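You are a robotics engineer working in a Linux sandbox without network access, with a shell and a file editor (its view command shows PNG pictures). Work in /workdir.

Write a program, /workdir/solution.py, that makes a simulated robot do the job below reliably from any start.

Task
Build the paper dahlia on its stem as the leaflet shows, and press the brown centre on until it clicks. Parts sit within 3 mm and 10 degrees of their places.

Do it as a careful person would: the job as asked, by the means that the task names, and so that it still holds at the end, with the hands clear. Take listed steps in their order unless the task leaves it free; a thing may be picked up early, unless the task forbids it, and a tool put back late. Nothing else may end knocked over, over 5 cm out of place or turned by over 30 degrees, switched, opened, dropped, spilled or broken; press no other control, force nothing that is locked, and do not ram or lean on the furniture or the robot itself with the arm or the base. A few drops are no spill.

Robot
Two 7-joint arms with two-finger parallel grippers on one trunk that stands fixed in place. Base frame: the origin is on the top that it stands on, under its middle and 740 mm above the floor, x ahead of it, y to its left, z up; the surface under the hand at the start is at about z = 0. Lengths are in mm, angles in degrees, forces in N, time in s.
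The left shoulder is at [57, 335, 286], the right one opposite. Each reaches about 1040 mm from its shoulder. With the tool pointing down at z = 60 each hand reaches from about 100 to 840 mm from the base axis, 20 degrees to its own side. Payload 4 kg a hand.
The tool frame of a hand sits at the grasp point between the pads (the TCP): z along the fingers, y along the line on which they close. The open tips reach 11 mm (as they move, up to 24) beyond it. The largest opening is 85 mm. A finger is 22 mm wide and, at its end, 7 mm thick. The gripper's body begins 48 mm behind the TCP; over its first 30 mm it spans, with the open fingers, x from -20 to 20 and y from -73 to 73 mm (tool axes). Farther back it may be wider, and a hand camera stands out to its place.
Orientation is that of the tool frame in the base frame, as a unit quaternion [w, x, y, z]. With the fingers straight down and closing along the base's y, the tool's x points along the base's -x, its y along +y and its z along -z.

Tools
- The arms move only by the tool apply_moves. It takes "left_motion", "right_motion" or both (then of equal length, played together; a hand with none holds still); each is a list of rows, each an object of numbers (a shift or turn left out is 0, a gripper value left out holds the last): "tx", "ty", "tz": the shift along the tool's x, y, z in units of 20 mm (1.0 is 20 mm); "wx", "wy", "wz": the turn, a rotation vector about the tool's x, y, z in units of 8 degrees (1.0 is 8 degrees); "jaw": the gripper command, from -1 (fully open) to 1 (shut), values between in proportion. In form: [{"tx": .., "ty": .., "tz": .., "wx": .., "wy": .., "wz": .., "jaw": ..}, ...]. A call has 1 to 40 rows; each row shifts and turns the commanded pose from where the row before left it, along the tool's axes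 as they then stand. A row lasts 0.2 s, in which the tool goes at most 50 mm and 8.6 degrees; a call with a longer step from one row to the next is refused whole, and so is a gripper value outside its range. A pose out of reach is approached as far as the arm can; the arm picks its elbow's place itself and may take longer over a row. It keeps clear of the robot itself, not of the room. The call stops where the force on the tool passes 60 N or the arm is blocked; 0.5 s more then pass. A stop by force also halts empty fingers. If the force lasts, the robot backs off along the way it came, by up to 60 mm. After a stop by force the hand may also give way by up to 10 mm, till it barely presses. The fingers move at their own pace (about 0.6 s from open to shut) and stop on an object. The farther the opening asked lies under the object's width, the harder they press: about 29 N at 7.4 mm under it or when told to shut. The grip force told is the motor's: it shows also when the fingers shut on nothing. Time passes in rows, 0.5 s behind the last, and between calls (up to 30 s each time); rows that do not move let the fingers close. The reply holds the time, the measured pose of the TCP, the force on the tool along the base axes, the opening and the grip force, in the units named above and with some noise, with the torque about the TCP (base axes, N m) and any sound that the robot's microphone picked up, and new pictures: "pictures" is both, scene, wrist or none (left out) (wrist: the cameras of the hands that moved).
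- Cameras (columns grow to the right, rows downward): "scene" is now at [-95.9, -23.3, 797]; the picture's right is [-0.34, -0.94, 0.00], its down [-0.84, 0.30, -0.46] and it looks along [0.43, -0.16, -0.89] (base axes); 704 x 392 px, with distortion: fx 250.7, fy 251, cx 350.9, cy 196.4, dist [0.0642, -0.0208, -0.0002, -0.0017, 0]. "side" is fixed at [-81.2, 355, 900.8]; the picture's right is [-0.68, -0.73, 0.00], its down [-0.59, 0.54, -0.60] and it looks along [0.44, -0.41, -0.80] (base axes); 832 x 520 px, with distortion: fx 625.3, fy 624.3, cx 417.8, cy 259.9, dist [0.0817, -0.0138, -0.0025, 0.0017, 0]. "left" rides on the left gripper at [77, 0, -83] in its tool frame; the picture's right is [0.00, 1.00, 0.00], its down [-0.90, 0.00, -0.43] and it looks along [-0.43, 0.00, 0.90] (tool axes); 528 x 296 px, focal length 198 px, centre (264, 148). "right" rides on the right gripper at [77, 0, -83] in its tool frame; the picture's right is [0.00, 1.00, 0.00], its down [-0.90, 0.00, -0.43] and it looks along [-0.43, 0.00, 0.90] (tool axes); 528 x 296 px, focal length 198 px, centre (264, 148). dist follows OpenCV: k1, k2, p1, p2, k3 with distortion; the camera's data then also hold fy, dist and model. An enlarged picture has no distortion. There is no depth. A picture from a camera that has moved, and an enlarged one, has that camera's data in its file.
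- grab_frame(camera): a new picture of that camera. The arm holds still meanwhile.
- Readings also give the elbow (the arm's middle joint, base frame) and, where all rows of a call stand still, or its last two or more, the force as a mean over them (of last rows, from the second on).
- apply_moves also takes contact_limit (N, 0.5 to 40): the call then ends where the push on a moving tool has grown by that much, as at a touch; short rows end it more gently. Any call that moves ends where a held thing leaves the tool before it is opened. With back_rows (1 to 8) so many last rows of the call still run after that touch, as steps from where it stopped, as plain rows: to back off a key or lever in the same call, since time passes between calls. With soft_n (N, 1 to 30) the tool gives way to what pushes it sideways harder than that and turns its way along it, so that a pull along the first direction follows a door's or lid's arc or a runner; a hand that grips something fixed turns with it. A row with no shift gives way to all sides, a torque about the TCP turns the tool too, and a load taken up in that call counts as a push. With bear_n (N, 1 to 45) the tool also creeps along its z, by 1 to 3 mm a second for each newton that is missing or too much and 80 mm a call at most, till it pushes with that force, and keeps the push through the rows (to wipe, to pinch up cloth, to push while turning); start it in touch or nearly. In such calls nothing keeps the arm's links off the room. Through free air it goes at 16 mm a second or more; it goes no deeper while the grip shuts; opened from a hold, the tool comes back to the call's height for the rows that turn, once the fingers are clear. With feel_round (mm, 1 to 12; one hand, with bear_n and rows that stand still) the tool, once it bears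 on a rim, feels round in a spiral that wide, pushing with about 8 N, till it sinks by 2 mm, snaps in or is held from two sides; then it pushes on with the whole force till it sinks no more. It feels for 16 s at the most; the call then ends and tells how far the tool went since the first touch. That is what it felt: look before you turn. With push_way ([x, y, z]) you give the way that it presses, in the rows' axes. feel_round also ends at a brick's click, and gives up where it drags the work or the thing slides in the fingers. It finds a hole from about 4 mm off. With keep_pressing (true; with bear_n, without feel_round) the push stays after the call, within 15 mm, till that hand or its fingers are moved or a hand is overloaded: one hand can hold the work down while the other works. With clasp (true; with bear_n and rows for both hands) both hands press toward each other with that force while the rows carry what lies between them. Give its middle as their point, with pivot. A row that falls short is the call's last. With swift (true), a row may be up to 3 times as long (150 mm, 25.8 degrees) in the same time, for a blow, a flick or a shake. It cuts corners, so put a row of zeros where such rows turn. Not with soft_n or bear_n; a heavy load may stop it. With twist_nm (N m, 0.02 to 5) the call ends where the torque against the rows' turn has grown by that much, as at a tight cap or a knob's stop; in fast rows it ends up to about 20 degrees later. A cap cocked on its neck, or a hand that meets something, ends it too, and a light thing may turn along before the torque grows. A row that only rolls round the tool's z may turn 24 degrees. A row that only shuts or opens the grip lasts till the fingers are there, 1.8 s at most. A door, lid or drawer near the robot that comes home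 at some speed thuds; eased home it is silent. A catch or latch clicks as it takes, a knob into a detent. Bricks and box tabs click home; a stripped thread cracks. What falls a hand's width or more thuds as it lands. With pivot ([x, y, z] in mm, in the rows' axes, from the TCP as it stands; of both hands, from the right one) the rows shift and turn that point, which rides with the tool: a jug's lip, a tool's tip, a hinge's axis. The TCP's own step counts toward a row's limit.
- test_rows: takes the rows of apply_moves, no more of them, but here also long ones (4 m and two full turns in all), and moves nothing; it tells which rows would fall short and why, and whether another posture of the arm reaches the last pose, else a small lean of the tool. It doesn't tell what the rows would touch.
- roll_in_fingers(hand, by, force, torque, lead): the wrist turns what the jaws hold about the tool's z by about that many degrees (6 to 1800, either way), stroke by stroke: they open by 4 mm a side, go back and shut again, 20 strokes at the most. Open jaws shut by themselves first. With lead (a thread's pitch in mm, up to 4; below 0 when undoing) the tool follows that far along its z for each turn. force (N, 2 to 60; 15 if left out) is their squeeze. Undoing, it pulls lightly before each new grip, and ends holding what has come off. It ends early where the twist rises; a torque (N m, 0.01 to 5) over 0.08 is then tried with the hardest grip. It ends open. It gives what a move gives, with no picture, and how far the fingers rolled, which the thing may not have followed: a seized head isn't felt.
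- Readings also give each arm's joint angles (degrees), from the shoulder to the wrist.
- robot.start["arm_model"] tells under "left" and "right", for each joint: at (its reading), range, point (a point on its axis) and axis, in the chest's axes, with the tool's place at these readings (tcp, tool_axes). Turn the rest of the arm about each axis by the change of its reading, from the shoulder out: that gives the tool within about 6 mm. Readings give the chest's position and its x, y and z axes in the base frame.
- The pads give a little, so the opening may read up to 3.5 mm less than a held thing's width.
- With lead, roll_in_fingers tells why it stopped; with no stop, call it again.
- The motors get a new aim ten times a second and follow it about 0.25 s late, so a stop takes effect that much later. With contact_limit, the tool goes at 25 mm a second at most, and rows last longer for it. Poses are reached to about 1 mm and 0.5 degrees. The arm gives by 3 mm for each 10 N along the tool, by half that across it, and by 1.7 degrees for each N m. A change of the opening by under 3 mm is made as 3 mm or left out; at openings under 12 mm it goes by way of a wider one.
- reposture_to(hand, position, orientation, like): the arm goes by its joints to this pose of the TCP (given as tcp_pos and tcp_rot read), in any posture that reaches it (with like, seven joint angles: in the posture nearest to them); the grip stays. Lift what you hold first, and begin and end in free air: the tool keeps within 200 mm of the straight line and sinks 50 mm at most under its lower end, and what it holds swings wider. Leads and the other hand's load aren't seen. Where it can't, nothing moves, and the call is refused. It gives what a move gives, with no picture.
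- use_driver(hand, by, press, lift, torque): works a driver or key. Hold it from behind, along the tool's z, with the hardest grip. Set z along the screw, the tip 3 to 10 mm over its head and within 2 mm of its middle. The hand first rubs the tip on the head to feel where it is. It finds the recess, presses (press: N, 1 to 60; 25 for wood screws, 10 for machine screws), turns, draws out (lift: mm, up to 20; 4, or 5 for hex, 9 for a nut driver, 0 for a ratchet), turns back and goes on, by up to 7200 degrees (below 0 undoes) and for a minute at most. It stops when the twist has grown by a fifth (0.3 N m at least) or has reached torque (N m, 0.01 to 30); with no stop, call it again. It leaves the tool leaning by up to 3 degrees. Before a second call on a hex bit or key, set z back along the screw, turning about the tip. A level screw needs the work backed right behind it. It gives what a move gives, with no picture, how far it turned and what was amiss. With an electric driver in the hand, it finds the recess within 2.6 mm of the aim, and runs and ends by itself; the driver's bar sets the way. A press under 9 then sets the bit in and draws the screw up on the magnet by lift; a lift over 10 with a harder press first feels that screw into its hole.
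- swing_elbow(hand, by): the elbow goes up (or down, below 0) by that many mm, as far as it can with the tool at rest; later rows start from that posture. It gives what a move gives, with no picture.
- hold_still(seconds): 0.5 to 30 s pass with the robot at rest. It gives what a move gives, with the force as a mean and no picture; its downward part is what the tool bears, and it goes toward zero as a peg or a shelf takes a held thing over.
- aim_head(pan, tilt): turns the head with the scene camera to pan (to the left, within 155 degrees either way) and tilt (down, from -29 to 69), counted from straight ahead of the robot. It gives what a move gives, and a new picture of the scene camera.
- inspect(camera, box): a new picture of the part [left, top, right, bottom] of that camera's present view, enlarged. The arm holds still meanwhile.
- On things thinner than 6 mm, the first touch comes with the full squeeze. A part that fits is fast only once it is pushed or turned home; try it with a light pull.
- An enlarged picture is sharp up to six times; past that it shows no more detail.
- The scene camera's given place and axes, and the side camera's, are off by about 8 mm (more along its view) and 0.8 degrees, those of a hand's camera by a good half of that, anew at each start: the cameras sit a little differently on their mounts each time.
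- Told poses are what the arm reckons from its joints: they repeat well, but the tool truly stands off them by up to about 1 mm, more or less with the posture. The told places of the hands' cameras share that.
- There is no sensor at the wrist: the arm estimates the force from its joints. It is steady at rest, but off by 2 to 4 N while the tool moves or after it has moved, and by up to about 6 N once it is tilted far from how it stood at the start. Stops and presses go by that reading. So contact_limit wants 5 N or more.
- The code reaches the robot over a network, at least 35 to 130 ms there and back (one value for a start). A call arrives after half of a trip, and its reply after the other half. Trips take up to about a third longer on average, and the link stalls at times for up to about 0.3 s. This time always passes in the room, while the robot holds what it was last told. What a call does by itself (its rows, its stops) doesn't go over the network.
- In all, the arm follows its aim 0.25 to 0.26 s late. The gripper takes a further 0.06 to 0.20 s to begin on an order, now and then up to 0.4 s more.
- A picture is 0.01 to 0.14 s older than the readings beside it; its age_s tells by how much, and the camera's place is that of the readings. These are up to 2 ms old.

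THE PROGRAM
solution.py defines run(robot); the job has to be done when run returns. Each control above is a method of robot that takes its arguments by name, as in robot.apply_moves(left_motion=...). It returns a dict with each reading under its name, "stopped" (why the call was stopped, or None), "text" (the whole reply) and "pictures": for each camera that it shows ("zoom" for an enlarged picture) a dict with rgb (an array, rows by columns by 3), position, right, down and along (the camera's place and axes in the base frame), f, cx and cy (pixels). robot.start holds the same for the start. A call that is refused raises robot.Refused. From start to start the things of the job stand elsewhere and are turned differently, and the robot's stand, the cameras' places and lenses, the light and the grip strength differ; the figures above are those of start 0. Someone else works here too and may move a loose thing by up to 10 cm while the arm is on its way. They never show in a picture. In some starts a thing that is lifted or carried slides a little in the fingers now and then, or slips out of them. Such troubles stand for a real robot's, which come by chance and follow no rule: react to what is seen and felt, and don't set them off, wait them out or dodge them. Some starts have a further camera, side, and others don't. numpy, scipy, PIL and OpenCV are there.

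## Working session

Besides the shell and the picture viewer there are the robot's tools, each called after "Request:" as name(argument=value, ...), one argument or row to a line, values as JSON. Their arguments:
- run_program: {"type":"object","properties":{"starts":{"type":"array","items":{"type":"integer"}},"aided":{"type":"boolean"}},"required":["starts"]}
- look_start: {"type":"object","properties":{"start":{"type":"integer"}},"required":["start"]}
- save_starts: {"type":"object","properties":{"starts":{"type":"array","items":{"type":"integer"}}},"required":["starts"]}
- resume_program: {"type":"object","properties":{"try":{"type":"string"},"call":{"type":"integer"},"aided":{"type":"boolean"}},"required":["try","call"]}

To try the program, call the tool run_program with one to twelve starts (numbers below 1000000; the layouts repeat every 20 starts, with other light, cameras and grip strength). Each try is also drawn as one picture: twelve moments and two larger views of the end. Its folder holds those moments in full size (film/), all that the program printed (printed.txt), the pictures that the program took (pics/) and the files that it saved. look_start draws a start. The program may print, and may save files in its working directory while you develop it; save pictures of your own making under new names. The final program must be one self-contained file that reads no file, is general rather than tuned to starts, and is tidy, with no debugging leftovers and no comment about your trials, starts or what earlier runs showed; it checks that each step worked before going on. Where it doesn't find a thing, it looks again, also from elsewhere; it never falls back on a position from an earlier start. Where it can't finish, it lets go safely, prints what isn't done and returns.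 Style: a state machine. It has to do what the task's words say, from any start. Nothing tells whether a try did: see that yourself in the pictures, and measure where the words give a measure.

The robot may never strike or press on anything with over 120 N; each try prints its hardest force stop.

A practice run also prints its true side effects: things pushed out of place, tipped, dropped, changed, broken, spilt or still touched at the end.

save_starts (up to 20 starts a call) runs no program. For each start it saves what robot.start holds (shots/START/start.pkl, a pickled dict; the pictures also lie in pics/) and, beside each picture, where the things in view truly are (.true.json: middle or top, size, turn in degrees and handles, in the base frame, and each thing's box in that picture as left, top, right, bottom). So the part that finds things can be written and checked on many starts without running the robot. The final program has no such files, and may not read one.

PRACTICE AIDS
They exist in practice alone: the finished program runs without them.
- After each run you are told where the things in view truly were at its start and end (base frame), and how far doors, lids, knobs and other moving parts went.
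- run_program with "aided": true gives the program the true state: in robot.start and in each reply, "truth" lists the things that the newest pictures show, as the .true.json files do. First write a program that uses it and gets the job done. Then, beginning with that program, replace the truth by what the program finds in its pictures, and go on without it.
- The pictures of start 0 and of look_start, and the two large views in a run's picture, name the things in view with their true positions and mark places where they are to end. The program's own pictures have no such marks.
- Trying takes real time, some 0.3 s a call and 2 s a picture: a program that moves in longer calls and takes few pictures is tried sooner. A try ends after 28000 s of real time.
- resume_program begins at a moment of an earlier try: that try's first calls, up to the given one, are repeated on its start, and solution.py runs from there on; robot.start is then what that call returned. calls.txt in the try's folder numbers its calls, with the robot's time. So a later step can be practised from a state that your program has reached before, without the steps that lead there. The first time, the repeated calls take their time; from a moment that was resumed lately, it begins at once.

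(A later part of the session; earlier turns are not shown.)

```bash
cd /workdir && wc runs/012_start*/printed.txt && cut -c1-230 runs/012_start31/printed.txt | head -220
```

```text
  171  2481 14779 runs/012_start26/printed.txt
  293  4152 24665 runs/012_start31/printed.txt
  222  3370 19740 runs/012_start37/printed.txt
  337  4768 28566 runs/012_start38/printed.txt
 1023 14771 87750 total
[survey] calyx #0 t=0 left
   mat at[379.6 -85.2   9. ] lean[0. 0.] yaw -89.5 [378.1 153.9] stand [332.7 -82.3   9. ] leaflet at[ 559.2 -101.     0. ] lean[0. 0.] yaw -1.6 218.0
[calibrate] calyx #4 t=7.2 left
   mount [-0.84, -0.77, -0.53, 0.09, -0.58, 0.12] stand [314.67, -76.89, 9.0] from [312.7 -74.3   9. ] share 0.85
   mount [-2.69, 4.4, -13.91, 0.62, -0.08, -0.17] stand [316.06, -74.78, 9.0] from [320.7 -74.9   9. ] share 0.88
[find] calyx #53 t=66.8 right
[examine] calyx #56 t=72.3 right
   choose left at[ 246.6 -238.   230. ] lean[0. 0.] yaw 98.3 wind 170 slack 69  0.0s
   d001 1.00 at[ 245.3 -235.3    8.2] lean[-0.4 -0.1] yaw 168.6   TRUE c[246.0, -233.0, 14.0] yaw -11.0 tilt 0 z[9.0, 19.0]
[grasp] calyx #63 t=83.8 left
   choose left at[ 245.3 -235.1   36.1] lean[-0.4 -0.1] yaw 78.6 wind 150 slack 123 skew 0 0.0s
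   d002 0.99 at[ 245.7 -234.5    8.6] lean[-0.1  0.7] yaw 168.8   TRUE c[246.0, -233.0, 14.0] yaw -11.0 tilt 0 z[9.0, 19.0]
   feel [ -0.3  -0.2 -37.1] left -2.0 [ 245.7 -234.7   42.5]
   feel [-0.1 -0.  -8. ] left 0.6 [ 245.8 -234.4   37. ]
[lift] calyx #74 t=100.2 left
   d003 0.98 at[ 244.4 -233.1  200.4] lean[-0.9  0.2] yaw 168.0 | rel at[  0.5   0.3 -29. ] lean[-0.6  0.6] yaw 89.3 w 20.0  TRUE c[245.0, -232.0, 206.0] yaw -12.0 tilt 1 z[200.0, 212.0]
[align] calyx #78 t=104.6 left
   d004 0.94 at[314.6 -77.3 173.7] lean[-0.2 -0.1] yaw 150.8 | rel at[  0.3  -0.  -29.1] lean[-0.7  0.6] yaw 89.3 w 20.0  TRUE c[314.0, -76.0, 180.0] yaw -29.0 tilt 1 z[174.0, 186.0]
[thread] calyx #85 t=111.9 left
   feel [ -0.   -0.  -75.7] left 0.6 [314.9 -76.7 127.7]
[seat] calyx #86 t=120.6 left
   d005 0.84 at[314.6 -76.2  98.4] lean[-0.2 -0. ] yaw 150.8 | rel at[  0.2   0.3 -29.4] lean[-0.6  0.6] yaw 89.3 w 20.0  TRUE c[315.0, -75.0, 105.0] yaw -29.0 tilt 1 z[99.0, 111.0]
   feel [-0.  -0.  -4.9] left -0.5 [314.7 -76.8 122.4]
[verify] calyx #91 t=126.3 left
   d006 0.90 at[314.4 -77.1  93. ] lean[-0.3  0.4] yaw -29.5   TRUE c[315.0, -75.0, 99.0] yaw -30.0 tilt 0 z[94.0, 104.0]
[find] largest petal ring #95 t=130.6 left
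[examine] largest petal ring #98 t=136.4 left
     test_rows: right hand would fall short: row 4, 5, 6, 7, 8, 9, 10, 11 (row 4: joint 1 at its end (1 is at the shoulder); short by 28.0 mm and 2.0 degrees; another posture of the arm reaches the last pose)
   choose left at[436.9 114.6 230. ] lean[0. 0.] yaw -140.1 wind 250 slack 217  0.0s
   d007 0.98 at[430.5 110.3   8. ] lean[-0.3 -0.4] yaw -121.2   TRUE c[427.0, 112.0, 16.0] yaw -173.0 tilt 0 z[9.0, 22.0]
[grasp] largest petal ring #106 t=146.4 left
   choose left at[430.3 110.4  36. ] lean[-0.3 -0.4] yaw 118.8 wind 150 slack 185 skew 0 0.0s
   d008 0.97 at[430.1 110.8   8.7] lean[-0.5 -0.2] yaw -121.2   TRUE c[427.0, 112.0, 16.0] yaw -173.0 tilt 0 z[9.0, 22.0]
   feel [  0.4  -0.2 -37.2] left -1.2 [430.5 111.1  43.5]
     #115 t=163.0 apply_moves stopped=stopped in row 4 (left hand): touch heard=None [429.6, 111.0, 37.9] [0.7, 0.6, 0.9] w 25.5 []
   feel [ 0.  -0.1 -8. ] left 1.3 [429.6 111.   37.9]
[lift] largest petal ring #116 t=164.2 left
   d009 0.96 at[427.8 111.1 200.7] lean[-1.  -0.2] yaw -121.8 | rel at[  0.3   1.3 -29.7] lean[0.2 0.5] yaw 119.5 w 18.5  TRUE c[425.0, 112.0, 208.0] yaw -173.0 tilt 1 z[200.0, 215.0]
[align] largest petal ring #120 t=168.7 left
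   d010 0.97 at[315.4 -78.5 173.9] lean[-0.1 -0.3] yaw 167.7 | rel at[ -0.2  -0.2 -29.6] lean[0.2 0.5] yaw 119.4 w 18.5  TRUE c[314.0, -75.0, 181.0] yaw 116.0 tilt 1 z[174.0, 188.0]
   d011 0.97 at[314.7 -77.  174.2] lean[-0.1  0.2] yaw 167.7 | rel at[ -0.5  -0.3 -29.6] lean[0.2 0.5] yaw 119.4 w 18.5  TRUE c[313.0, -73.0, 181.0] yaw 116.0 tilt 0 z[174.0, 188.0]
[thread] largest petal ring #135 t=183.1 left
   feel [ -0.   -0.  -66.2] left 1.3 [314.7 -76.4 138.9]
[seat] largest petal ring #136 t=191.0 left
   d012 0.88 at[315.3 -76.9 109.6] lean[-0.1  0.1] yaw 167.6 | rel at[ -0.2  -0.6 -29.6] lean[0.1 0.5] yaw 119.3 w 18.5  TRUE c[313.0, -73.0, 117.0] yaw 116.0 tilt 0 z[110.0, 124.0]
   feel [-0.  -0.  -6.1] left 0.4 [315.1 -76.7 133.5]
[verify] largest petal ring #141 t=196.9 left
   d013 0.93 at[315.1 -77.4 103.6] lean[-0.5  0.1] yaw 167.6   TRUE c[314.0, -73.0, 111.0] yaw 116.0 tilt 0 z[104.0, 117.0]
[find] large petal ring #145 t=200.8 left
[examine] large petal ring #148 t=206.0 left
   choose right at[ 467.5 -256.5  230. ] lean[0. 0.] yaw 160.8 wind 210 slack 235  0.0s
   d014 1.00 at[ 455.  -247.     8.3] lean[-0.6  0.2] yaw -128.9   TRUE c[452.0, -247.0, 20.0] yaw 180.0 tilt 0 z[9.0, 31.0]
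[grasp] large petal ring #155 t=214.0 right
   choose right at[ 455.1 -246.7   36.6] lean[-0.6  0.2] yaw -143.9 wind 157 slack 162 skew 0 0.0s
   d015 1.00 at[ 455.2 -246.8    9.5] lean[-0.1 -0.3] yaw -128.9   TRUE c[452.0, -247.0, 20.0] yaw 180.0 tilt 0 z[9.0, 31.0]
   feel [  0.2   0.6 -37. ] left 0.4 [ 455.5 -247.    46.1]
   feel [ 0. -0. -8.] left 0.5 [ 454.9 -247.1   38.4]
[lift] large petal ring #173 t=237.5 right
   d016 0.97 at[ 456.1 -247.3  201. ] lean[ 0.1 -0.3] yaw -126.8 | rel at[  0.1   0.5 -29.3] lean[-0.1  0.1] yaw 16.9 w 19.6  TRUE c[453.0, -247.0, 212.0] yaw -178.0 tilt 0 z[201.0, 223.0]
[align] large petal ring #177 t=241.9 right
   d017 0.96 at[316.8 -75.3 174.6] lean[0.3 0.3] yaw -38.3 | rel at[  1.3   0.7 -29.3] lean[-0.3  0.2] yaw 16.9 w 19.6  TRUE c[316.0, -78.0, 186.0] yaw -90.0 tilt 0 z[175.0, 197.0]
   d018 0.96 at[316.2 -74.8 173.8] lean[ 0.1 -0.1] yaw -38.3 | rel at[  1.2   0.8 -29.3] lean[-0.3  0.1] yaw 17.1 w 19.6  TRUE c[315.0, -77.0, 185.0] yaw -90.0 tilt 0 z[173.0, 196.0]
[thread] large petal ring #189 t=254.6 right
   feel [ -0.   -0.  -55.8] left -0.2 [314.4 -74.1 147.1]
[seat] large petal ring #190 t=261.3 right
   d019 0.85 at[316.4 -74.7 118.3] lean[ 0.1 -0.3] yaw -38.1 | rel at[  1.5   0.9 -29.1] lean[-0.2 -0. ] yaw 17.4 w 19.6  TRUE c[315.0, -77.0, 129.0] yaw -90.0 tilt 0 z[118.0, 140.0]
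   feel [-0.  -0.  -4.8] left 0.3 [314.9 -74.5 142.9]
[verify] large petal ring #195 t=267.9 right
   d020 0.95 at[316.1 -75.4 114.2] lean[-0.2 -0. ] yaw -39.1   TRUE c[315.0, -78.0, 125.0] yaw -91.0 tilt 0 z[114.0, 136.0]
[find] medium petal ring #199 t=271.7 right
[examine] medium petal ring #202 t=276.4 right
   choose left at[239.5 315.8 230. ] lean[0. 0.] yaw 144.0 wind 150 slack 61  0.0s
   d021 0.99 at[235.2 298.9   5.9] lean[-20.6  -0. ] yaw 118.5   TRUE c[235.0, 305.0, 21.0] yaw 179.0 tilt 21 z[-12.0, 54.0]
[grasp] medium petal ring #209 t=284.2 left
   choose left at[239.4 309.8  31.9] lean[-23.4  11.9] yaw -167.0 wind 171 slack 12 skew 12 0.0s
   d022 0.99 at[234.3 299.    6.7] lean[-21.1  -0.3] yaw 118.6   TRUE c[235.0, 305.0, 21.0] yaw 179.0 tilt 21 z[-12.0, 54.0]
   feel [ -7.5 -14.3 -32.3] left 0.7 [240.  313.8  40.4]
     #228 t=308.8 apply_moves stopped=stopped in row 5 (left hand): touch heard=None [238.7, 311.3, 36.2] [-1.3, -0.1, 2.0] w 24.9 []
     #230 t=311.0 apply_moves stopped=stopped in row 4 (left hand): touch heard=None [238.9, 311.6, 36.3] [-0.3, 1.0, 1.4] w 24.9 []
   feel [-1.6 -3.2 -7.2] left 3.2 [238.9 311.6  36.3]
[lift] medium petal ring #231 t=312.1 left
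   d023 0.91 at[233.3 297.5 201.2] lean[-23.1   2.2] yaw 112.8 | rel at[ -1.9   0.7 -32.5] lean[1.3 9.2] yaw -82.2 w 18.5  TRUE c[235.0, 304.0, 215.0] yaw 173.0 tilt 23 z[181.0, 250.0]
[align] medium petal ring #235 t=316.4 left
     #236 t=319.1 apply_moves stopped=stopped in row 7 (left hand): the held thing left the tool heard=thud [259.6, 200.7, 230.3] [-1.1, 0.3, 0.3] w 9.7 []
medium petal ring, align: the left arm was stopped: stopped in row 7 (left hand): the held thing left the tool; the commanded pose is now the measured one
[recover] medium petal ring #236 t=319.1 left
[find] medium petal ring #236 t=319.1 left
[examine] medium petal ring #239 t=323.7 left
   choose right at[260.2 210.1 230. ] lean[0. 0.] yaw -80.4 wind 150 slack 89  0.0s
   d024 1.00 at[252.8 200.9   8.9] lean[-0.4 -0.1] yaw 20.0   TRUE c[252.0, 201.0, 24.0] yaw 140.0 tilt 0 z[9.0, 39.0]
[grasp] medium petal ring #246 t=336.0 right
   choose right at[252.7 201.1  37.5] lean[-0.4 -0.1] yaw -85.0 wind 155 slack 148 skew 0 0.0s
   d025 0.99 at[252.8 200.8   9.4] lean[-0.1 -0. ] yaw 20.0   TRUE c[252.0, 201.0, 24.0] yaw 140.0 tilt 0 z[9.0, 39.0]
   feel [ -0.   -0.3 -36.9] left 1.0 [252.5 201.6  47.1]
     #261 t=355.1 apply_moves stopped=stopped in row 5 (right hand): touch heard=None [253.1, 201.8, 39.6] [0.8, 0.9, 2.1] w 25.5 []
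   feel [ 0. -0. -8.] left 1.4 [253.1 201.8  39.6]
[lift] medium petal ring #262 t=356.3 right
   d026 0.94 at[253.9 199.9 199.5] lean[-0.1  0.7] yaw 21.0 | rel at[  0.6   0.8 -30.4] lean[-0.6  0.2] yaw 105.7 w 20.0  TRUE c[253.0, 200.0, 215.0] yaw 141.0 tilt 1 z[199.0, 231.0]
[align] medium petal ring #266 t=360.9 right
   d027 0.90 at[315.7 -75.  173.9] lean[-0.3 -0.3] yaw 30.6 | rel at[  0.8   0.9 -30.1] lean[-0.5  0.2] yaw 105.8 w 20.0  TRUE c[315.0, -75.0, 189.0] yaw 150.0 tilt 1 z[173.0, 204.0]
[thread] medium petal ring #275 t=371.0 right
   feel [ -0.   -0.  -45.9] left -0.4 [315.1 -74.6 157.7]
[seat] medium petal ring #276 t=376.7 right
   d028 0.79 at[316.4 -75.1 128.2] lean[-0.5 -0.3] yaw 30.7 | rel at[  0.6   0.8 -29.7] lean[-0.6 -0. ] yaw 105.8 w 20.0  TRUE c[315.0, -75.0, 143.0] yaw 150.0 tilt 0 z[127.0, 158.0]
   d029 0.79 at[316.4 -75.1 128.2] lean[-0.5 -0.4] yaw 30.7 | rel at[  0.5   0.8 -29.6] lean[-0.5  0. ] yaw 105.8 w 20.0  TRUE c[315.0, -75.0, 143.0] yaw 150.0 tilt 0 z[127.0, 158.0]
   feel [-0.  -0.  -4.7] left 1.0 [314.8 -74.3 154.1]
[verify] medium petal ring #281 t=388.9 right
   d030 0.93 at[315.5 -75.1 123.8] lean[-0.2  0.3] yaw -89.2   TRUE c[315.0, -75.0, 139.0] yaw 151.0 tilt 0 z[124.0, 153.0]
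[find] small petal ring #285 t=393.1 right
[examine] small petal ring #288 t=397.9 right
   choose right at[202.9  91.2 230. ] lean[0. 0.] yaw -78.9 wind 150 slack 207  0.0s
   d031 0.96 at[210.6  88.4   8.1] lean[ -0.2 -25.4] yaw 15.2   TRUE c[203.0, 88.0, 23.0] yaw -163.0 tilt 26 z[-14.0, 61.0]
[grasp] small petal ring #295 t=408.8 right
   choose right at[198.5  89.9  34.4] lean[ -4.2 -24.3] yaw -106.3 wind 194 slack 196 skew 4 0.1s
   d032 0.89 at[210.3  88.7   9.2] lean[ -0.3 -25.6] yaw 15.2   TRUE c[203.0, 88.0, 23.0] yaw -163.0 tilt 26 z[-14.0, 61.0]
   feel [ 15.2  -2.3 -33.7] left 1.1 [194.7  90.3  44. ]
   feel [ 3.3 -0.6 -7.3] left 1.9 [197.5  91.   37.1]
[lift] small petal ring #310 t=431.3 right
   d033 0.86 at[211.3  88.7 201.4] lean[ -3.4 -23.4] yaw 7.6 | rel at[  0.2   0.  -30.6] lean[-1.2  0.3] yaw 113.8 w 18.5  TRUE c[204.0, 90.0, 216.0] yaw -171.0 tilt 24 z[180.0, 252.0]
[align] small petal ring #314 t=435.8 right
   d034 0.84 at[317.5 -76.2 172.2] lean[-1.2 -0.7] yaw 30.4 | rel at[  1.6   0.8 -32.2] lean[-1. -1.] yaw 113.6 w 18.5  TRUE c[316.0, -75.0, 190.0] yaw -149.0 tilt 1 z[173.0, 207.0]
   d035 0.85 at[316.2 -75.3 174.3] lean[0.3 0.1] yaw 30.6 | rel at[  1.7   0.6 -31.5] lean[-0.9 -0.7] yaw 113.7 w 18.5  TRUE c[315.0, -74.0, 192.0] yaw -149.0 tilt 2 z[174.0, 209.0]
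[thread] small petal ring #327 t=448.5 right
   feel [ -0.   -0.  -36.3] left 0.3 [314.8 -73.9 169.8]
[seat] small petal ring #328 t=453.5 right
   d036 0.79 at[316.2 -74.2 138.5] lean[ 0.3 -0. ] yaw 30.5 | rel at[  0.9   0.9 -31.2] lean[-0.7 -0.6] yaw 113.7 w 18.5  TRUE c[315.0, -74.0, 156.0] yaw -150.0 tilt 1 z[138.0, 173.0]
   d037 0.80 at[316.1 -73.5 139.3] lean[ 0.8 -0.2] yaw 30.7 | rel at[  0.2   0.9 -30.4] lean[-0.5 -0.1] yaw 113.8 w 18.5  TRUE c[315.0, -74.0, 156.0] yaw -150.0 tilt 1 z[138.0, 173.0]
   feel [-0.  -0.  -5.8] left 0.5 [314.9 -74.4 164.4]
[verify] small petal ring #333 t=461.8 right
   d038 0.93 at[316.3 -74.1 133. ] lean[-0.   0.2] yaw -89.6   TRUE c[315.0, -74.0, 150.0] yaw -150.0 tilt 0 z[134.0, 166.0]
[find] stamen ring #337 t=466.0 right
[examine] stamen ring #340 t=470.7 right
   choose right at[ 234.5 -382.2  230. ] lean[0. 0.] yaw -164.9 wind 150 slack 61  0.0s
   d039 0.89 at[ 229.9 -367.8    7.8] lean[-0.5  0.1] yaw -53.3   TRUE c[229.0, -368.0, 21.0] yaw -89.0 tilt 0 z[9.0, 33.0]
[grasp] stamen ring #347 t=478.5 right
   choose left at[ 229.7 -365.7   40.9] lean[-8.4 -0.9] yaw 96.7 wind 172 slack 45 skew 8 0.1s
   d040 0.97 at[ 228.2 -369.8    8.7] lean[-0.1 -0. ] yaw -53.5   TRUE c[229.0, -368.0, 21.0] yaw -89.0 tilt 0 z[9.0, 33.0]
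   feel [  0.6  -5.2 -36.7] left -1.3 [ 227.5 -367.1   48.5]
   feel [ 0.1 -1.1 -7.9] left 0.2 [ 228.1 -367.5   42. ]
     #359 t=503.1 apply_moves stopped=stopped in row 1 (left hand): the held thing left the tool heard=None [228.1, -368.3, 42.1] [1.4, 1.2, 0.3] w 45.1 []
stamen ring, grasp: the fingers have not closed on it
[recover] stamen ring #360 t=504.2 left
[find] stamen ring #361 t=505.9 left
[examine] stamen ring #364 t=512.7 left
   choose right at[ 234.6 -380.7  230. ] lean[0. 0.] yaw -164.4 wind 150 slack 61  0.0s
   d041 0.87 at[ 229.3 -369.1    7.4] lean[-0.4 -0.7] yaw -47.6   TRUE c[228.0, -369.0, 21.0] yaw -84.0 tilt 0 z[9.0, 33.0]
[grasp] stamen ring #371 t=520.4 right
   choose left at[ 228.5 -367.1   40.5] lean[-8.2 -2.4] yaw 102.3 wind 179 slack 45 skew 8 0.1s
   d042 0.94 at[ 227.5 -369.6    6.1] lean[ 0.9 -0.1] yaw -47.9   TRUE c[228.0, -369.0, 21.0] yaw -84.0 tilt 0 z[9.0, 33.0]
   feel [  0.8  -4.  -36.4] left 0.8 [ 226.5 -367.3   47.9]
   feel [ 0.2 -1.  -7.9] left -0.2 [ 227.5 -368.    38.9]
stamen ring, grasp: the fingers have not closed on it
[recover] stamen ring #388 t=547.6 left
[find] stamen ring #389 t=549.2 left
[examine] stamen ring #392 t=556.6 left
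   choose right at[ 230.6 -385.   230. ] lean[0. 0.] yaw -166.1 wind 150 slack 59  0.0s
   d043 0.85 at[ 228.7 -368.8    9.2] lean[ 0.1 -1. ] yaw 25.9   TRUE c[227.0, -369.0, 21.0] yaw -82.0 tilt 0 z[9.0, 33.0]
[grasp] stamen ring #399 t=564.4 right
   choose left at[ 227.8 -367.1   42.2] lean[-7.8 -2.5] yaw 100.9 wind 177 slack 42 skew 8 0.1s
   d044 0.90 at[ 226.7 -369.8    5.8] lean[0.9 0. ] yaw 25.7   TRUE c[227.0, -369.0, 21.0] yaw -82.0 tilt 0 z[9.0, 33.0]
   feel [  0.7  -4.6 -36.9] left -1.1 [ 226.3 -367.3   45.7]
   feel [ 0.2 -1.  -7.9] left -0.6 [ 226.  -368.1   38. ]
stamen ring, grasp: the fingers have not closed on it
[recover] stamen ring #411 t=588.2 left
[find] stamen ring #412 t=590.0 left
[examine] stamen ring #415 t=597.2 left
   choose right at[ 231.5 -382.7  230. ] lean[0. 0.] yaw -165.3 wind 150 slack 59  0.0s
   d045 0.86 at[ 227.6 -368.6    8.3] lean[ 0.1 -1. ] yaw 28.5   TRUE c[226.0, -369.0, 21.0] yaw -80.0 tilt 0 z[9.0, 33.0]
[grasp] stamen ring #422 t=605.0 right
   choose left at[ 226.6 -366.8   41.4] lean[-7.7 -2.8] yaw 103.5 wind 180 slack 43 skew 8 0.1s
   d046 0.92 at[ 225.4 -369.2    6. ] lean[1.  0.1] yaw 28.3   TRUE c[226.0, -369.0, 21.0] yaw -80.0 tilt 0 z[9.0, 33.0]
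   feel [  1.   -4.  -36.5] left 0.4 [ 224.6 -366.5   47.3]
   feel [ 0.2 -0.9 -7.9] left -0.1 [ 225.4 -368.2   38.7]
stamen ring, grasp: the fingers have not closed on it
[recover] stamen ring #440 t=633.7 left
[find] stamen ring #441 t=635.4 left
[examine] stamen ring #444 t=643.2 left
   choose right at[ 230.7 -381.2  230. ] lean[0. 0.] yaw -164.9 wind 150 slack 59  0.0s
   d047 0.86 at[ 226.2 -369.6    7.7] lean[-0.1 -0.9] yaw 30.0   TRUE c[225.0, -370.0, 21.0] yaw -78.0 tilt 0 z[9.0, 33.0]
[grasp] stamen ring #451 t=650.6 right
   choose left at[ 225.6 -367.7   40.8] lean[-8.1 -0.9] yaw 89.9 wind 166 slack 42 skew 8 0.1s
   d048 0.93 at[ 224.4 -370.2    6.1] lean[1.  0.4] yaw 29.9   TRUE c[225.0, -370.0, 21.0] yaw -78.0 tilt 0 z[9.0, 33.0]
   feel [  0.   -4.8 -36.9] left -1.3 [ 225.2 -366.9   45.7]
   feel [-0.1 -1.  -7.9] left -0.5 [ 224.9 -367.9   38.7]
stamen ring, grasp: the fingers have not closed on it
[recover] stamen ring #467 t=679.5 left
[find] stamen ring #468 t=681.1 left
[examine] stamen ring #471 t=689.0 left
   choose right at[ 227.2 -385.6  230. ] lean[0. 0.] yaw -166.6 wind 150 slack 57  0.0s
   d049 0.66 at[ 225.5 -369.6    8.3] lean[ 0.6 -1.2] yaw 29.3   TRUE c[224.0, -370.0, 21.0] yaw -79.0 tilt 0 z[9.0, 33.0]
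[grasp] stamen ring #478 t=697.1 right
   choose left at[ 224.8 -368.1   41.4] lean[-7.4 -1.1] yaw 89.2 wind 166 slack 38 skew 8 0.1s
   d050 0.83 at[ 223.8 -369.1    3.7] lean[1.8 0.3] yaw 29.4   TRUE c[224.0, -370.0, 21.0] yaw -79.0 tilt 0 z[9.0, 33.0]
   feel [ -0.5  -4.1 -36.5] left 1.1 [ 224.1 -367.2   45.9]
   feel [-0.1 -0.9 -8. ] left 0.1 [ 224.2 -367.9   36.9]
[lift] stamen ring #493 t=726.5 left
   d051 0.85 at[ 223.1 -368.5  196.4] lean[2.5 0.9] yaw 28.7 | rel at[  3.3   0.9 -32.8] lean[ 0.8 -8.9] yaw -60.6 w 46.4  TRUE c[224.0, -370.0, 214.0] yaw -79.0 tilt 1 z[201.0, 226.0]
[align] stamen ring #497 t=731.0 left
   d052 0.84 at[315.3 -77.8 173.3] lean[ 0.3 -0.4] yaw -17.6 | rel at[  3.6  -0.  -33.5] lean[ 0.7 -9.4] yaw -60.4 w 46.4  TRUE c[313.0, -78.0, 191.0] yaw -126.0 tilt 3 z[178.0, 204.0]
   d053 0.86 at[314.5 -77.8 175.1] lean[-0.4 -0.1] yaw -17.2 | rel at[  3.5  -0.2 -33.1] lean[ 0.7 -9.1] yaw -60.6 w 46.4  TRUE c[312.0, -78.0, 193.0] yaw -125.0 tilt 3 z[179.0, 206.0]
   d054 0.85 at[314.4 -76.5 174. ] lean[0.1 0.1] yaw -17.5 | rel at[  3.5   0.1 -33.3] lean[ 0.6 -9.2] yaw -60.5 w 46.4  TRUE c[313.0, -77.0, 192.0] yaw -126.0 tilt 3 z[178.0, 205.0]
[thread] stamen ring #513 t=747.7 left
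   feel [ -0.  -0. -26.] left -0.3 [316.3 -74.7 181.2]
stamen ring, thread: it has left the fingers
[recover] stamen ring #514 t=751.8 left
[find] stamen ring #515 t=753.5 left
[examine] stamen ring #518 t=759.0 left
   choose right at[315.4 -75.8 274. ] lean[0. 0.] yaw -104.9 wind 150 slack 220  0.0s
   d055 0.66 at[315.8 -73.9 159. ] lean[ 23.7 -21.8] yaw 38.0   TRUE c[310.0, -79.0, 169.0] yaw -142.0 tilt 31 z[145.0, 193.0]
[grasp] stamen ring #525 t=768.3 right
   choose left at[303.8 -87.  187.1] lean[ 23.7 -21.8] yaw 77.4 wind 153 slack 141 skew 0 0.0s
   d056 0.85 at[316.  -73.3 157. ] lean[ 20.3 -24.7] yaw 37.1   TRUE c[310.0, -79.0, 169.0] yaw -142.0 tilt 31 z[145.0, 193.0]
   feel [ 14.9  12.3 -31.6] left 1.0 [299.3 -87.1 193.2]
     #537 t=791.6 apply_moves stopped=stopped in row 4 (left hand): touch heard=None [298.5, -86.4, 190.0] [-3.9, 1.3, 3.2] w 60.7 []
     #539 t=794.1 apply_moves stopped=stopped in row 5 (left hand): touch heard=None [298.9, -87.2, 190.7] [-2.2, 2.0, 1.0] w 60.7 []
   feel [ 3.3  2.7 -6.8] left 7.0 [298.9 -87.2 190.7]
stamen ring, grasp: the fingers have not closed on it
[recover] stamen ring #541 t=796.2 left
[find] stamen ring #542 t=797.8 left
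[examine] stamen ring #545 t=803.9 left
```

```bash
cd /workdir && cut -c1-230 runs/012_start31/printed.txt | tail -n +221; ls runs/012_start31 | head -20
```

```text
   choose right at[315.4 -75.8 274. ] lean[0. 0.] yaw -104.9 wind 150 slack 220  0.0s
   d057 0.67 at[316.1 -74.2 158.6] lean[ 19.1 -23.2] yaw 0.5   TRUE c[310.0, -78.0, 169.0] yaw -143.0 tilt 30 z[146.0, 192.0]
[grasp] stamen ring #552 t=813.1 right
   choose left at[303.2 -84.8 187.3] lean[ 19.1 -23.2] yaw 69.5 wind 146 slack 164 skew 0 0.0s
   d058 0.84 at[317.  -73.7 156.3] lean[ 15.7 -26.1] yaw -0.5   TRUE c[310.0, -78.0, 169.0] yaw -143.0 tilt 30 z[146.0, 192.0]
   feel [ 14.9   9.  -32.7] left 1.1 [298.  -86.  192.1]
   feel [ 3.5  2.1 -6.9] left 0.5 [302.7 -82.7 185.1]
stamen ring, grasp: the fingers have not closed on it
[recover] stamen ring #573 t=843.7 left
[find] stamen ring #574 t=845.3 left
[examine] stamen ring #577 t=851.4 left
   choose right at[315.4 -75.8 274. ] lean[0. 0.] yaw -104.9 wind 150 slack 220  0.0s
   d059 0.66 at[316.2 -74.2 158.2] lean[ 12.9 -23.6] yaw -39.6   TRUE c[311.0, -77.0, 169.0] yaw -146.0 tilt 26 z[146.0, 192.0]
[grasp] stamen ring #584 t=860.0 right
   choose right at[303.  -81.5 187.9] lean[ 12.9 -23.6] yaw -91.3 wind 148 slack 34 skew 0 0.0s
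   d060 0.80 at[316.5 -74.7 156.7] lean[ 12.5 -22.8] yaw -39.2   TRUE c[311.0, -77.0, 169.0] yaw -146.0 tilt 26 z[146.0, 192.0]
   feel [ 14.    7.9 -33.6] left -1.0 [300.6 -83.2 192.7]
     #597 t=878.4 apply_moves stopped=stopped in row 4 (right hand): touch heard=None [302.2, -81.6, 188.8] [-0.7, -1.0, 2.0] w 60.5 []
   feel [ 3.1  1.7 -7.2] left 2.5 [302.2 -81.6 188.8]
[lift] stamen ring #598 t=879.7 right
   d061 0.78 at[315.8 -74.2 212.8] lean[ 11.5 -19.8] yaw -42.0 | rel at[ -0.3  -0.2 -34.7] lean[-3. -1.] yaw 48.9 w 48.0  TRUE c[311.0, -76.0, 224.0] yaw -149.0 tilt 23 z[202.0, 246.0]
   d062 0.71 at[316.2 -74.8 212.1] lean[  9.  -20.7] yaw -42.0 | rel at[  0.4  -0.1 -35.3] lean[-2.1 -3.4] yaw 49.4 w 48.0  TRUE c[311.0, -76.0, 224.0] yaw -149.0 tilt 23 z[202.0, 246.0]
[align] stamen ring #602 t=883.3 right
   d063 0.82 at[316.5 -74.7 173.3] lean[-0.4 -0.5] yaw -17.5 | rel at[ -0.2   0.2 -35. ] lean[-2.6 -1.3] yaw 48.9 w 48.0  TRUE c[315.0, -74.0, 186.0] yaw -125.0 tilt 3 z[172.0, 199.0]
[thread] stamen ring #607 t=891.2 right
   feel [ -0.   -0.  -25.3] left 1.5 [315.1 -75.9 184.5]
[seat] stamen ring #608 t=895.2 right
   d064 0.82 at[316.6 -74.3 149.7] lean[-0.2 -0.1] yaw -17.6 | rel at[ -0.3   0.1 -35. ] lean[-2.9 -1. ] yaw 48.8 w 48.0  TRUE c[315.0, -74.0, 162.0] yaw -125.0 tilt 3 z[148.0, 175.0]
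   feel [-0.  -0.  -6.2] left 0.5 [314.9 -75.7 179. ]
[verify] stamen ring #613 t=901.4 right
   d065 0.79 at[316.5 -74.5 142.5] lean[0.1 1.8] yaw -78.1   TRUE c[316.0, -74.0, 156.0] yaw -114.0 tilt 0 z[144.0, 168.0]
[regrip] stamen ring #617 t=904.9 right
   feel [ -0.1  -0.6 -40.2] left 1.0 [316.3 -74.4 184.7]
     #627 t=920.3 apply_moves stopped=stopped in row 5 (right hand): touch heard=None [316.4, -74.6, 179.2] [0.7, -1.4, 2.8] w 60.1 []
     #629 t=922.7 apply_moves stopped=stopped in row 4 (right hand): touch heard=None [316.3, -74.5, 179.2] [1.8, -0.6, 2.3] w 59.6 []
   feel [ 0.  0. -8.] left 3.5 [316.3 -74.5 179.2]
[thread] stamen ring #630 t=923.8 right
   feel [0.  0.  5.5] left 1.8 [316.2 -74.3 183.9]
[seat] stamen ring #631 t=925.0 right
   d066 0.86 at[317.2 -74.4 146.4] lean[1.2 2.6] yaw -80.6 | rel at[  0.7   0.6 -37.6] lean[-1.6  2.8] yaw -25.9 w 47.5  TRUE c[316.0, -74.0, 160.0] yaw -116.0 tilt 0 z[148.0, 172.0]
   d067 0.85 at[317.1 -75.  146.3] lean[1.2 2.4] yaw -89.3 | rel at[  0.7   0.4 -37.8] lean[-1.6  2.3] yaw -25.7 w 47.5  TRUE c[316.0, -74.0, 160.0] yaw -125.0 tilt 1 z[147.0, 172.0]
   feel [-0.  -0.  -2.8] left 0.6 [316.2 -74.6 181.9]
[verify] stamen ring #639 t=933.7 right
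   d068 0.73 at[316.6 -74.8 141.9] lean[0.5 1.3] yaw -89.5   TRUE c[316.0, -75.0, 156.0] yaw -125.0 tilt 0 z[144.0, 168.0]
[find] brown centre #643 t=937.1 right
[examine] brown centre #646 t=942.5 right
   choose left at[378.4 253.5 230. ] lean[0. 0.] yaw 135.8 wind 150 slack 165  0.0s
   d069 1.00 at[373.4 246.6   7.3] lean[-0.3 -0.2] yaw 1.1   TRUE c[373.0, 248.0, 23.0] yaw 175.0 tilt 0 z[9.0, 36.0]
[grasp] brown centre #654 t=952.0 left
   choose left at[373.3 246.8  45.1] lean[-0.3 -0.2] yaw 136.1 wind 151 slack 82 skew 0 0.0s
   d070 0.96 at[373.1 247.1   7.5] lean[-0.4 -0.4] yaw 2.0   TRUE c[373.0, 248.0, 23.0] yaw 175.0 tilt 0 z[9.0, 36.0]
   feel [ -0.1  -0.8 -37.1] left -0.5 [372.1 247.1  52.8]
   feel [ 0.1 -0.1 -8. ] left -0.2 [372.9 247.1  45.4]
[lift] brown centre #671 t=973.1 left
   d071 0.98 at[371.8 246.7 193.7] lean[ 0.6 -1.3] yaw 1.4 | rel at[  0.9   0.6 -36.5] lean[-1.4 -0.4] yaw -134.3 w 24.0  TRUE c[372.0, 247.0, 209.0] yaw 176.0 tilt 1 z[195.0, 223.0]
[align] brown centre #675 t=977.6 left
   d072 0.96 at[314.4 -78.5 174.3] lean[ 0.  -0.2] yaw -92.9 | rel at[ -0.4  -0.5 -36.4] lean[-1.3 -0.3] yaw -134.4 w 24.0  TRUE c[314.0, -77.0, 189.0] yaw 82.0 tilt 1 z[175.0, 203.0]
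   d073 0.97 at[314.3 -77.4 173.8] lean[ 0.1 -0.2] yaw -92.9 | rel at[ -0.3  -0.8 -36.6] lean[-1.3 -0.5] yaw -134.4 w 24.0  TRUE c[314.0, -76.0, 189.0] yaw 82.0 tilt 1 z[175.0, 202.0]
[thread] brown centre #688 t=990.7 left
   feel [ -0.   -0.  -15.8] left -0.6 [315.5 -75.7 194. ]
[seat] brown centre #689 t=993.4 left
   d074 0.97 at[314.6 -76.4 157.6] lean[ 0.1 -0.3] yaw -92.9 | rel at[ -0.7  -0.8 -36.5] lean[-1.3 -0.5] yaw -134.4 w 24.0  TRUE c[314.0, -75.0, 172.0] yaw 82.0 tilt 1 z[159.0, 186.0]
   feel [-0.  -0.  -4.1] left 1.1 [315.6 -76.1 191.1]
[verify] brown centre #694 t=998.9 left
   d075 0.99 at[315.3 -76.3 154.8] lean[-0.3  0.2] yaw -93.2   TRUE c[316.0, -74.0, 170.0] yaw 83.0 tilt 0 z[156.0, 183.0]
[press] brown centre #698 t=1002.3 left
     #706 t=1012.8 apply_moves stopped=stopped in row 6 (left hand): touch heard=None [315.5, -76.0, 207.3] [-0.6, -0.4, 0.1] w 0.0 []
     #708 t=1015.3 apply_moves stopped=stopped in row 5 (left hand): touch heard=None [315.6, -76.0, 207.3] [0.2, -0.1, 1.3] w 0.0 []
   feel [ -0.  -0. -11.] left 5.3 [315.6 -76.  207.3]
     #709 t=1017.1 apply_moves stopped= heard=snap [315.5, -76.4, 205.7] [-3.0, 5.1, 26.6] w 0.0 []
[verify] brown centre #710 t=1018.8 left
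   d076 0.99 at[315.3 -76.5 153.3] lean[-0.3  0.2] yaw -93.9   TRUE c[315.0, -75.0, 168.0] yaw 83.0 tilt 0 z[155.0, 182.0]
The dahlia is built and its centre has clicked on.
calls.txt
d001_examine_calyx.jpg
d001_examine_calyx.pkl
d002_grasp_calyx.jpg
d002_grasp_calyx.pkl
d003_lift_calyx.jpg
d003_lift_calyx.pkl
d004_align_calyx.jpg
d004_align_calyx.pkl
d005_seat_calyx.jpg
d005_seat_calyx.pkl
d006_verify_calyx.jpg
d006_verify_calyx.pkl
d007_examine_largest.jpg
d007_examine_largest.pkl
d008_grasp_largest.jpg
d008_grasp_largest.pkl
d009_lift_largest.jpg
d009_lift_largest.pkl
d010_align_largest.jpg
```

```bash
cd /workdir && for s in 26 37 38; do echo == $s; grep -n -A28 -m1 'find\] stamen' runs/012_start$s/printed.txt | cut -c1-230; done
```

```text
== 26
123:[find] stamen ring #332 t=437.6 right
124-[examine] stamen ring #335 t=442.9 right
125-   choose right at[ 246.3 -324.7  230. ] lean[0. 0.] yaw -146.9 wind 150 slack 64  0.0s
126-   d039 0.89 at[ 239.4 -318.1    6.3] lean[-0.7  0.1] yaw -59.8   TRUE c[240.0, -317.0, 21.0] yaw -132.0 tilt 0 z[9.0, 33.0]
127-[grasp] stamen ring #342 t=451.6 right
128-   choose left at[ 239.4 -317.7   39.5] lean[-0.7  0.1] yaw 75.2 wind 149 slack 47 skew 0 0.1s
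129-   d040 0.94 at[ 240.5 -314.4    8.7] lean[-0.   0.1] yaw -59.7   TRUE c[240.0, -317.0, 21.0] yaw -132.0 tilt 0 z[9.0, 33.0]
130-   feel [  0.5  -0.1 -36.2] left 0.1 [ 240.2 -314.6   50. ]
131-   feel [-0. -0. -8.] left -0.3 [ 241.1 -314.4   41.8]
132-[lift] stamen ring #361 t=480.0 left
133-   d041 0.94 at[ 241.1 -312.8  195.5] lean[ 0.3 -0.7] yaw -60.5 | rel at[  0.7   0.3 -34.7] lean[-0.8 -0.1] yaw -135.5 w 47.6  TRUE c[240.0, -316.0, 210.0] yaw -132.0 tilt 1 z[197.0, 222.0]
134-[align] stamen ring #365 t=484.2 left
135-   d042 0.93 at[314.3 -23.  173.6] lean[-0.2 -0.2] yaw -89.8 | rel at[  0.2   0.8 -34.9] lean[-0.8 -0.2] yaw -135.5 w 47.6  TRUE c[314.0, -26.0, 187.0] yaw -162.0 tilt 0 z[175.0, 199.0]
136-[thread] stamen ring #372 t=492.1 left
137-   feel [ -0.   -0.  -25.6] left -0.8 [315.1 -23.5 182.1]
138-[seat] stamen ring #373 t=495.9 left
139-   d043 0.91 at[315.7 -21.7 147.8] lean[ 2.2 -3.3] yaw -90.5 | rel at[  1.9   0.3 -34.3] lean[-1.5 -4.3] yaw -136.1 w 47.6  TRUE c[314.0, -25.0, 161.0] yaw -162.0 tilt 4 z[147.0, 175.0]
140-   feel [-0.  -0.  -4.3] left 0.5 [315.3 -23.7 178.3]
141-[verify] stamen ring #378 t=501.7 left
142-   d044 0.91 at[314.8 -22.4 142.7] lean[-0.1  0.2] yaw -93.7   TRUE c[315.0, -25.0, 156.0] yaw -166.0 tilt 0 z[144.0, 168.0]
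143-[find] brown centre #382 t=505.0 left
144-[examine] brown centre #385 t=510.5 left
145-   choose left at[480.5 307.5 230. ] lean[0. 0.] yaw 146.3 wind 150 slack 230  0.0s
146-   d045 1.00 at[475.8 306.2   5.4] lean[-0.5 -0.1] yaw 9.0   TRUE c[477.0, 304.0, 23.0] yaw -37.0 tilt 0 z[9.0, 36.0]
147-[grasp] brown centre #392 t=518.5 left
148-   choose left at[475.7 306.5  43.3] lean[-0.5 -0.1] yaw 144.0 wind 148 slack 172 skew 0 0.0s
149-   d046 0.96 at[475.6 305.8   7.7] lean[-0.3 -0.4] yaw 8.2   TRUE c[477.0, 304.0, 23.0] yaw -37.0 tilt 0 z[9.0, 36.0]
150-   feel [  0.3  -0.2 -36.6] left 0.4 [475.8 306.   53.9]
151-   feel [ 0.1 -0.  -8. ] left -0.3 [475.6 306.   45.5]
== 37
123:[find] stamen ring #338 t=427.4 right
124-[examine] stamen ring #341 t=432.7 right
125-   choose right at[ 196.6 -323.7  230. ] lean[0. 0.] yaw 154.6 wind 210 slack 38  0.0s
126-   d038 0.84 at[ 209.4 -317.6    7. ] lean[ -0.1 -37.6] yaw -144.6   TRUE c[201.0, -318.0, 18.0] yaw -105.0 tilt 38 z[-10.0, 46.0]
127-[grasp] stamen ring #348 t=440.6 right
128-     test_rows: left hand would fall short: row 6, 7, 8, 9, 10, 11, 12 (row 6: the arm would meet the other arm; short by 15.0 mm and 3.0 degrees; no clear posture reaches the last pose from here; it does with the tool turned 
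129-   choose left at[ 194.  -312.9   34.7] lean[-21.  -14.7] yaw -142.1 wind 302 slack 182 skew 30 0.1s
130-     #353 t=453.4 apply_moves stopped= heard=None [181.9, -293.8, 230.5] [-0.1, 0.5, 0.4] w 60.4 ['left hand out of reach, approached as far as the arm can: row 22 (row 22: the arm would meet the other arm; short by 4.0 mm and
131-stamen ring, grasp: the left arm fell short
132-[recover] stamen ring #353 t=453.4 left
133-[find] stamen ring #353 t=453.4 left
134-[examine] stamen ring #356 t=459.9 left
135-   choose right at[ 196.  -322.8  230. ] lean[0. 0.] yaw 155.0 wind 210 slack 37  0.0s
136-   d039 0.81 at[ 209.6 -317.6    6.5] lean[ -0.  -37.7] yaw 35.4   TRUE c[201.0, -318.0, 18.0] yaw -105.0 tilt 38 z[-10.0, 46.0]
137-[grasp] stamen ring #363 t=467.1 right
138-     test_rows: left hand would fall short: row 6, 7, 8, 9, 10, 11, 12 (row 6: the arm would meet the other arm; short by 18.0 mm and 3.0 degrees; no clear posture reaches the last pose from here; it does with the tool turned 
139-     test_rows: left hand would fall short: row 7, 12 (row 7: the arm would meet the other arm; short by 59.0 mm and 0.0 degrees; no clear posture reaches the last pose from here; it does with the tool turned by [12.0, 9.0, 0.
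140-     test_rows: left hand would fall short: row 7, 8, 9, 10, 11, 12 (row 7: the arm would meet the other arm; short by 43.0 mm and 0.0 degrees; another posture of the arm reaches the last pose)
141-     test_rows: left hand would fall short: row 7, 8, 9, 10, 11 (row 7: the arm would meet the other arm; short by 40.0 mm and 0.0 degrees; another posture of the arm reaches the last pose)
142-   choose left at[ 196.5 -315.6   35.3] lean[-8.5 -3.6] yaw -167.9 wind 271 slack 105 skew 35 0.1s
143-   d040 0.89 at[ 206.7 -318.6    7.9] lean[ -0.1 -38.5] yaw 35.3   TRUE c[201.0, -318.0, 18.0] yaw -105.0 tilt 38 z[-10.0, 46.0]
144-   feel [  2.6  -5.6 -36.5] left 0.4 [ 192.7 -315.6   44.9]
145-   feel [ 0.6 -1.2 -7.9] left 0.2 [ 193.3 -316.    36.4]
146-[lift] stamen ring #379 t=489.9 left
147-   d041 0.75 at[ 206.2 -320.   200.1] lean[  1.6 -38.5] yaw 36.4 | rel at[-11.1   0.5 -30.4] lean[-1.5 35.5] yaw -158.4 w 47.9  TRUE c[201.0, -319.0, 211.0] yaw -104.0 tilt 39 z[182.0, 239.0]
148-   d042 0.74 at[ 206.2 -320.   200.1] lean[  1.5 -38.5] yaw 72.4 | rel at[-11.1   0.5 -30.4] lean[-1.4 35.5] yaw -122.5 w 47.9  TRUE c[201.0, -319.0, 211.0] yaw -104.0 tilt 39 z[182.0, 239.0]
149-[set_down] stamen ring #383 t=494.1 left
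150-     test_rows: left hand would fall short: row 5, 6, 7, 8, 9, 10, 11 (row 5: the arm would meet the other arm; short by 3.0 mm and 14.0 degrees; another posture of the arm reaches the last pose)
151-   choose left at[ 266.2 -269.8   40.2] lean[-12.7  33.2] yaw -161.6 wind 254 slack 65  0.1s
== 38
131:[find] stamen ring #323 t=447.6 right
132-[examine] stamen ring #326 t=452.8 right
133-   choose right at[ 165.  -290.5  230. ] lean[0. 0.] yaw 172.4 wind 210 slack 27  0.0s
134-   d042 0.91 at[ 165.4 -284.2    6.6] lean[-0.3  0.2] yaw -2.6   TRUE c[165.0, -283.0, 21.0] yaw 33.0 tilt 0 z[9.0, 33.0]
135-[grasp] stamen ring #333 t=460.9 right
136-     test_rows: left hand would fall short: row 6, 7, 8, 9, 10 (row 6: the arm would meet the other arm; short by 12.0 mm and 2.0 degrees; no clear posture reaches the last pose from here; it does with the tool turned by [-15.
137-   choose left at[ 166.4 -284.1   39.8] lean[-0.1  4.2] yaw 177.4 wind 255 slack 89 skew 4 0.1s
138-   d043 0.92 at[ 163.9 -281.8    9.2] lean[-0.  -0.1] yaw -2.7   TRUE c[165.0, -283.0, 21.0] yaw 33.0 tilt 0 z[9.0, 33.0]
139-   feel [ -2.5  -0.3 -36.8] left 1.3 [ 165.8 -281.8   51.6]
140-   feel [-0.5  0.  -8. ] left -0.3 [ 165.  -282.2   42.3]
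141-stamen ring, grasp: the fingers have not closed on it
142-[recover] stamen ring #351 t=489.1 left
143-[find] stamen ring #352 t=490.7 left
144-[examine] stamen ring #355 t=498.3 left
145-   choose right at[ 163.7 -288.2  230. ] lean[0. 0.] yaw 173.7 wind 210 slack 27  0.0s
146-   d044 0.91 at[ 165.6 -283.8    7.6] lean[-0.2  0.2] yaw 33.3   TRUE c[165.0, -282.0, 21.0] yaw 33.0 tilt 0 z[9.0, 33.0]
147-[grasp] stamen ring #362 t=507.4 right
148-     test_rows: left hand would fall short: row 6, 7, 8, 9, 10 (row 6: the arm would meet the other arm; short by 10.0 mm and 1.0 degrees; no clear posture reaches the last pose from here; it does with the tool turned by [-13.
149-   choose left at[ 166.6 -283.8   40.7] lean[0.6 4.1] yaw 168.3 wind 246 slack 85 skew 4 0.1s
150-   d045 0.95 at[ 163.6 -281.3    9.2] lean[-0.1 -0.1] yaw 33.3   TRUE c[165.0, -282.0, 21.0] yaw 33.0 tilt 0 z[9.0, 33.0]
151-   feel [ -2.6   0.6 -37.1] left -1.0 [ 165.  -280.5   49.4]
152-   feel [-0.5  0.1 -8. ] left -0.4 [ 164.6 -280.9   42. ]
153-[lift] stamen ring #379 t=534.6 left
154-   d046 0.96 at[ 163.3 -279.7  195.3] lean[ 0.8 -0.3] yaw 31.6 | rel at[ -0.5  -0.7 -33.7] lean[-0.7  3.8] yaw -136.4 w 47.5  TRUE c[165.0, -281.0, 208.0] yaw 31.0 tilt 1 z[196.0, 221.0]
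155-[align] stamen ring #383 t=539.1 left
156-   d047 0.93 at[261.9  26.8 174.2] lean[ 0.1 -0.5] yaw -90.5 | rel at[ -1.5   1.2 -33.4] lean[-0.9  3.6] yaw -136.5 w 47.5  TRUE c[262.0, 25.0, 187.0] yaw -91.0 tilt 0 z[175.0, 199.0]
157-   d048 0.93 at[264.1  26.5 174. ] lean[0.5 0. ] yaw -90.6 | rel at[ -1.6   1.2 -33.6] lean[-1.   3.6] yaw -136.5 w 47.5  TRUE c[265.0, 24.0, 187.0] yaw -91.0 tilt 1 z[174.0, 199.0]
158-[thread] stamen ring #394 t=552.1 left
159-   feel [ -0.  -0. -26.] left -1.0 [265.   25.2 180.6]
```

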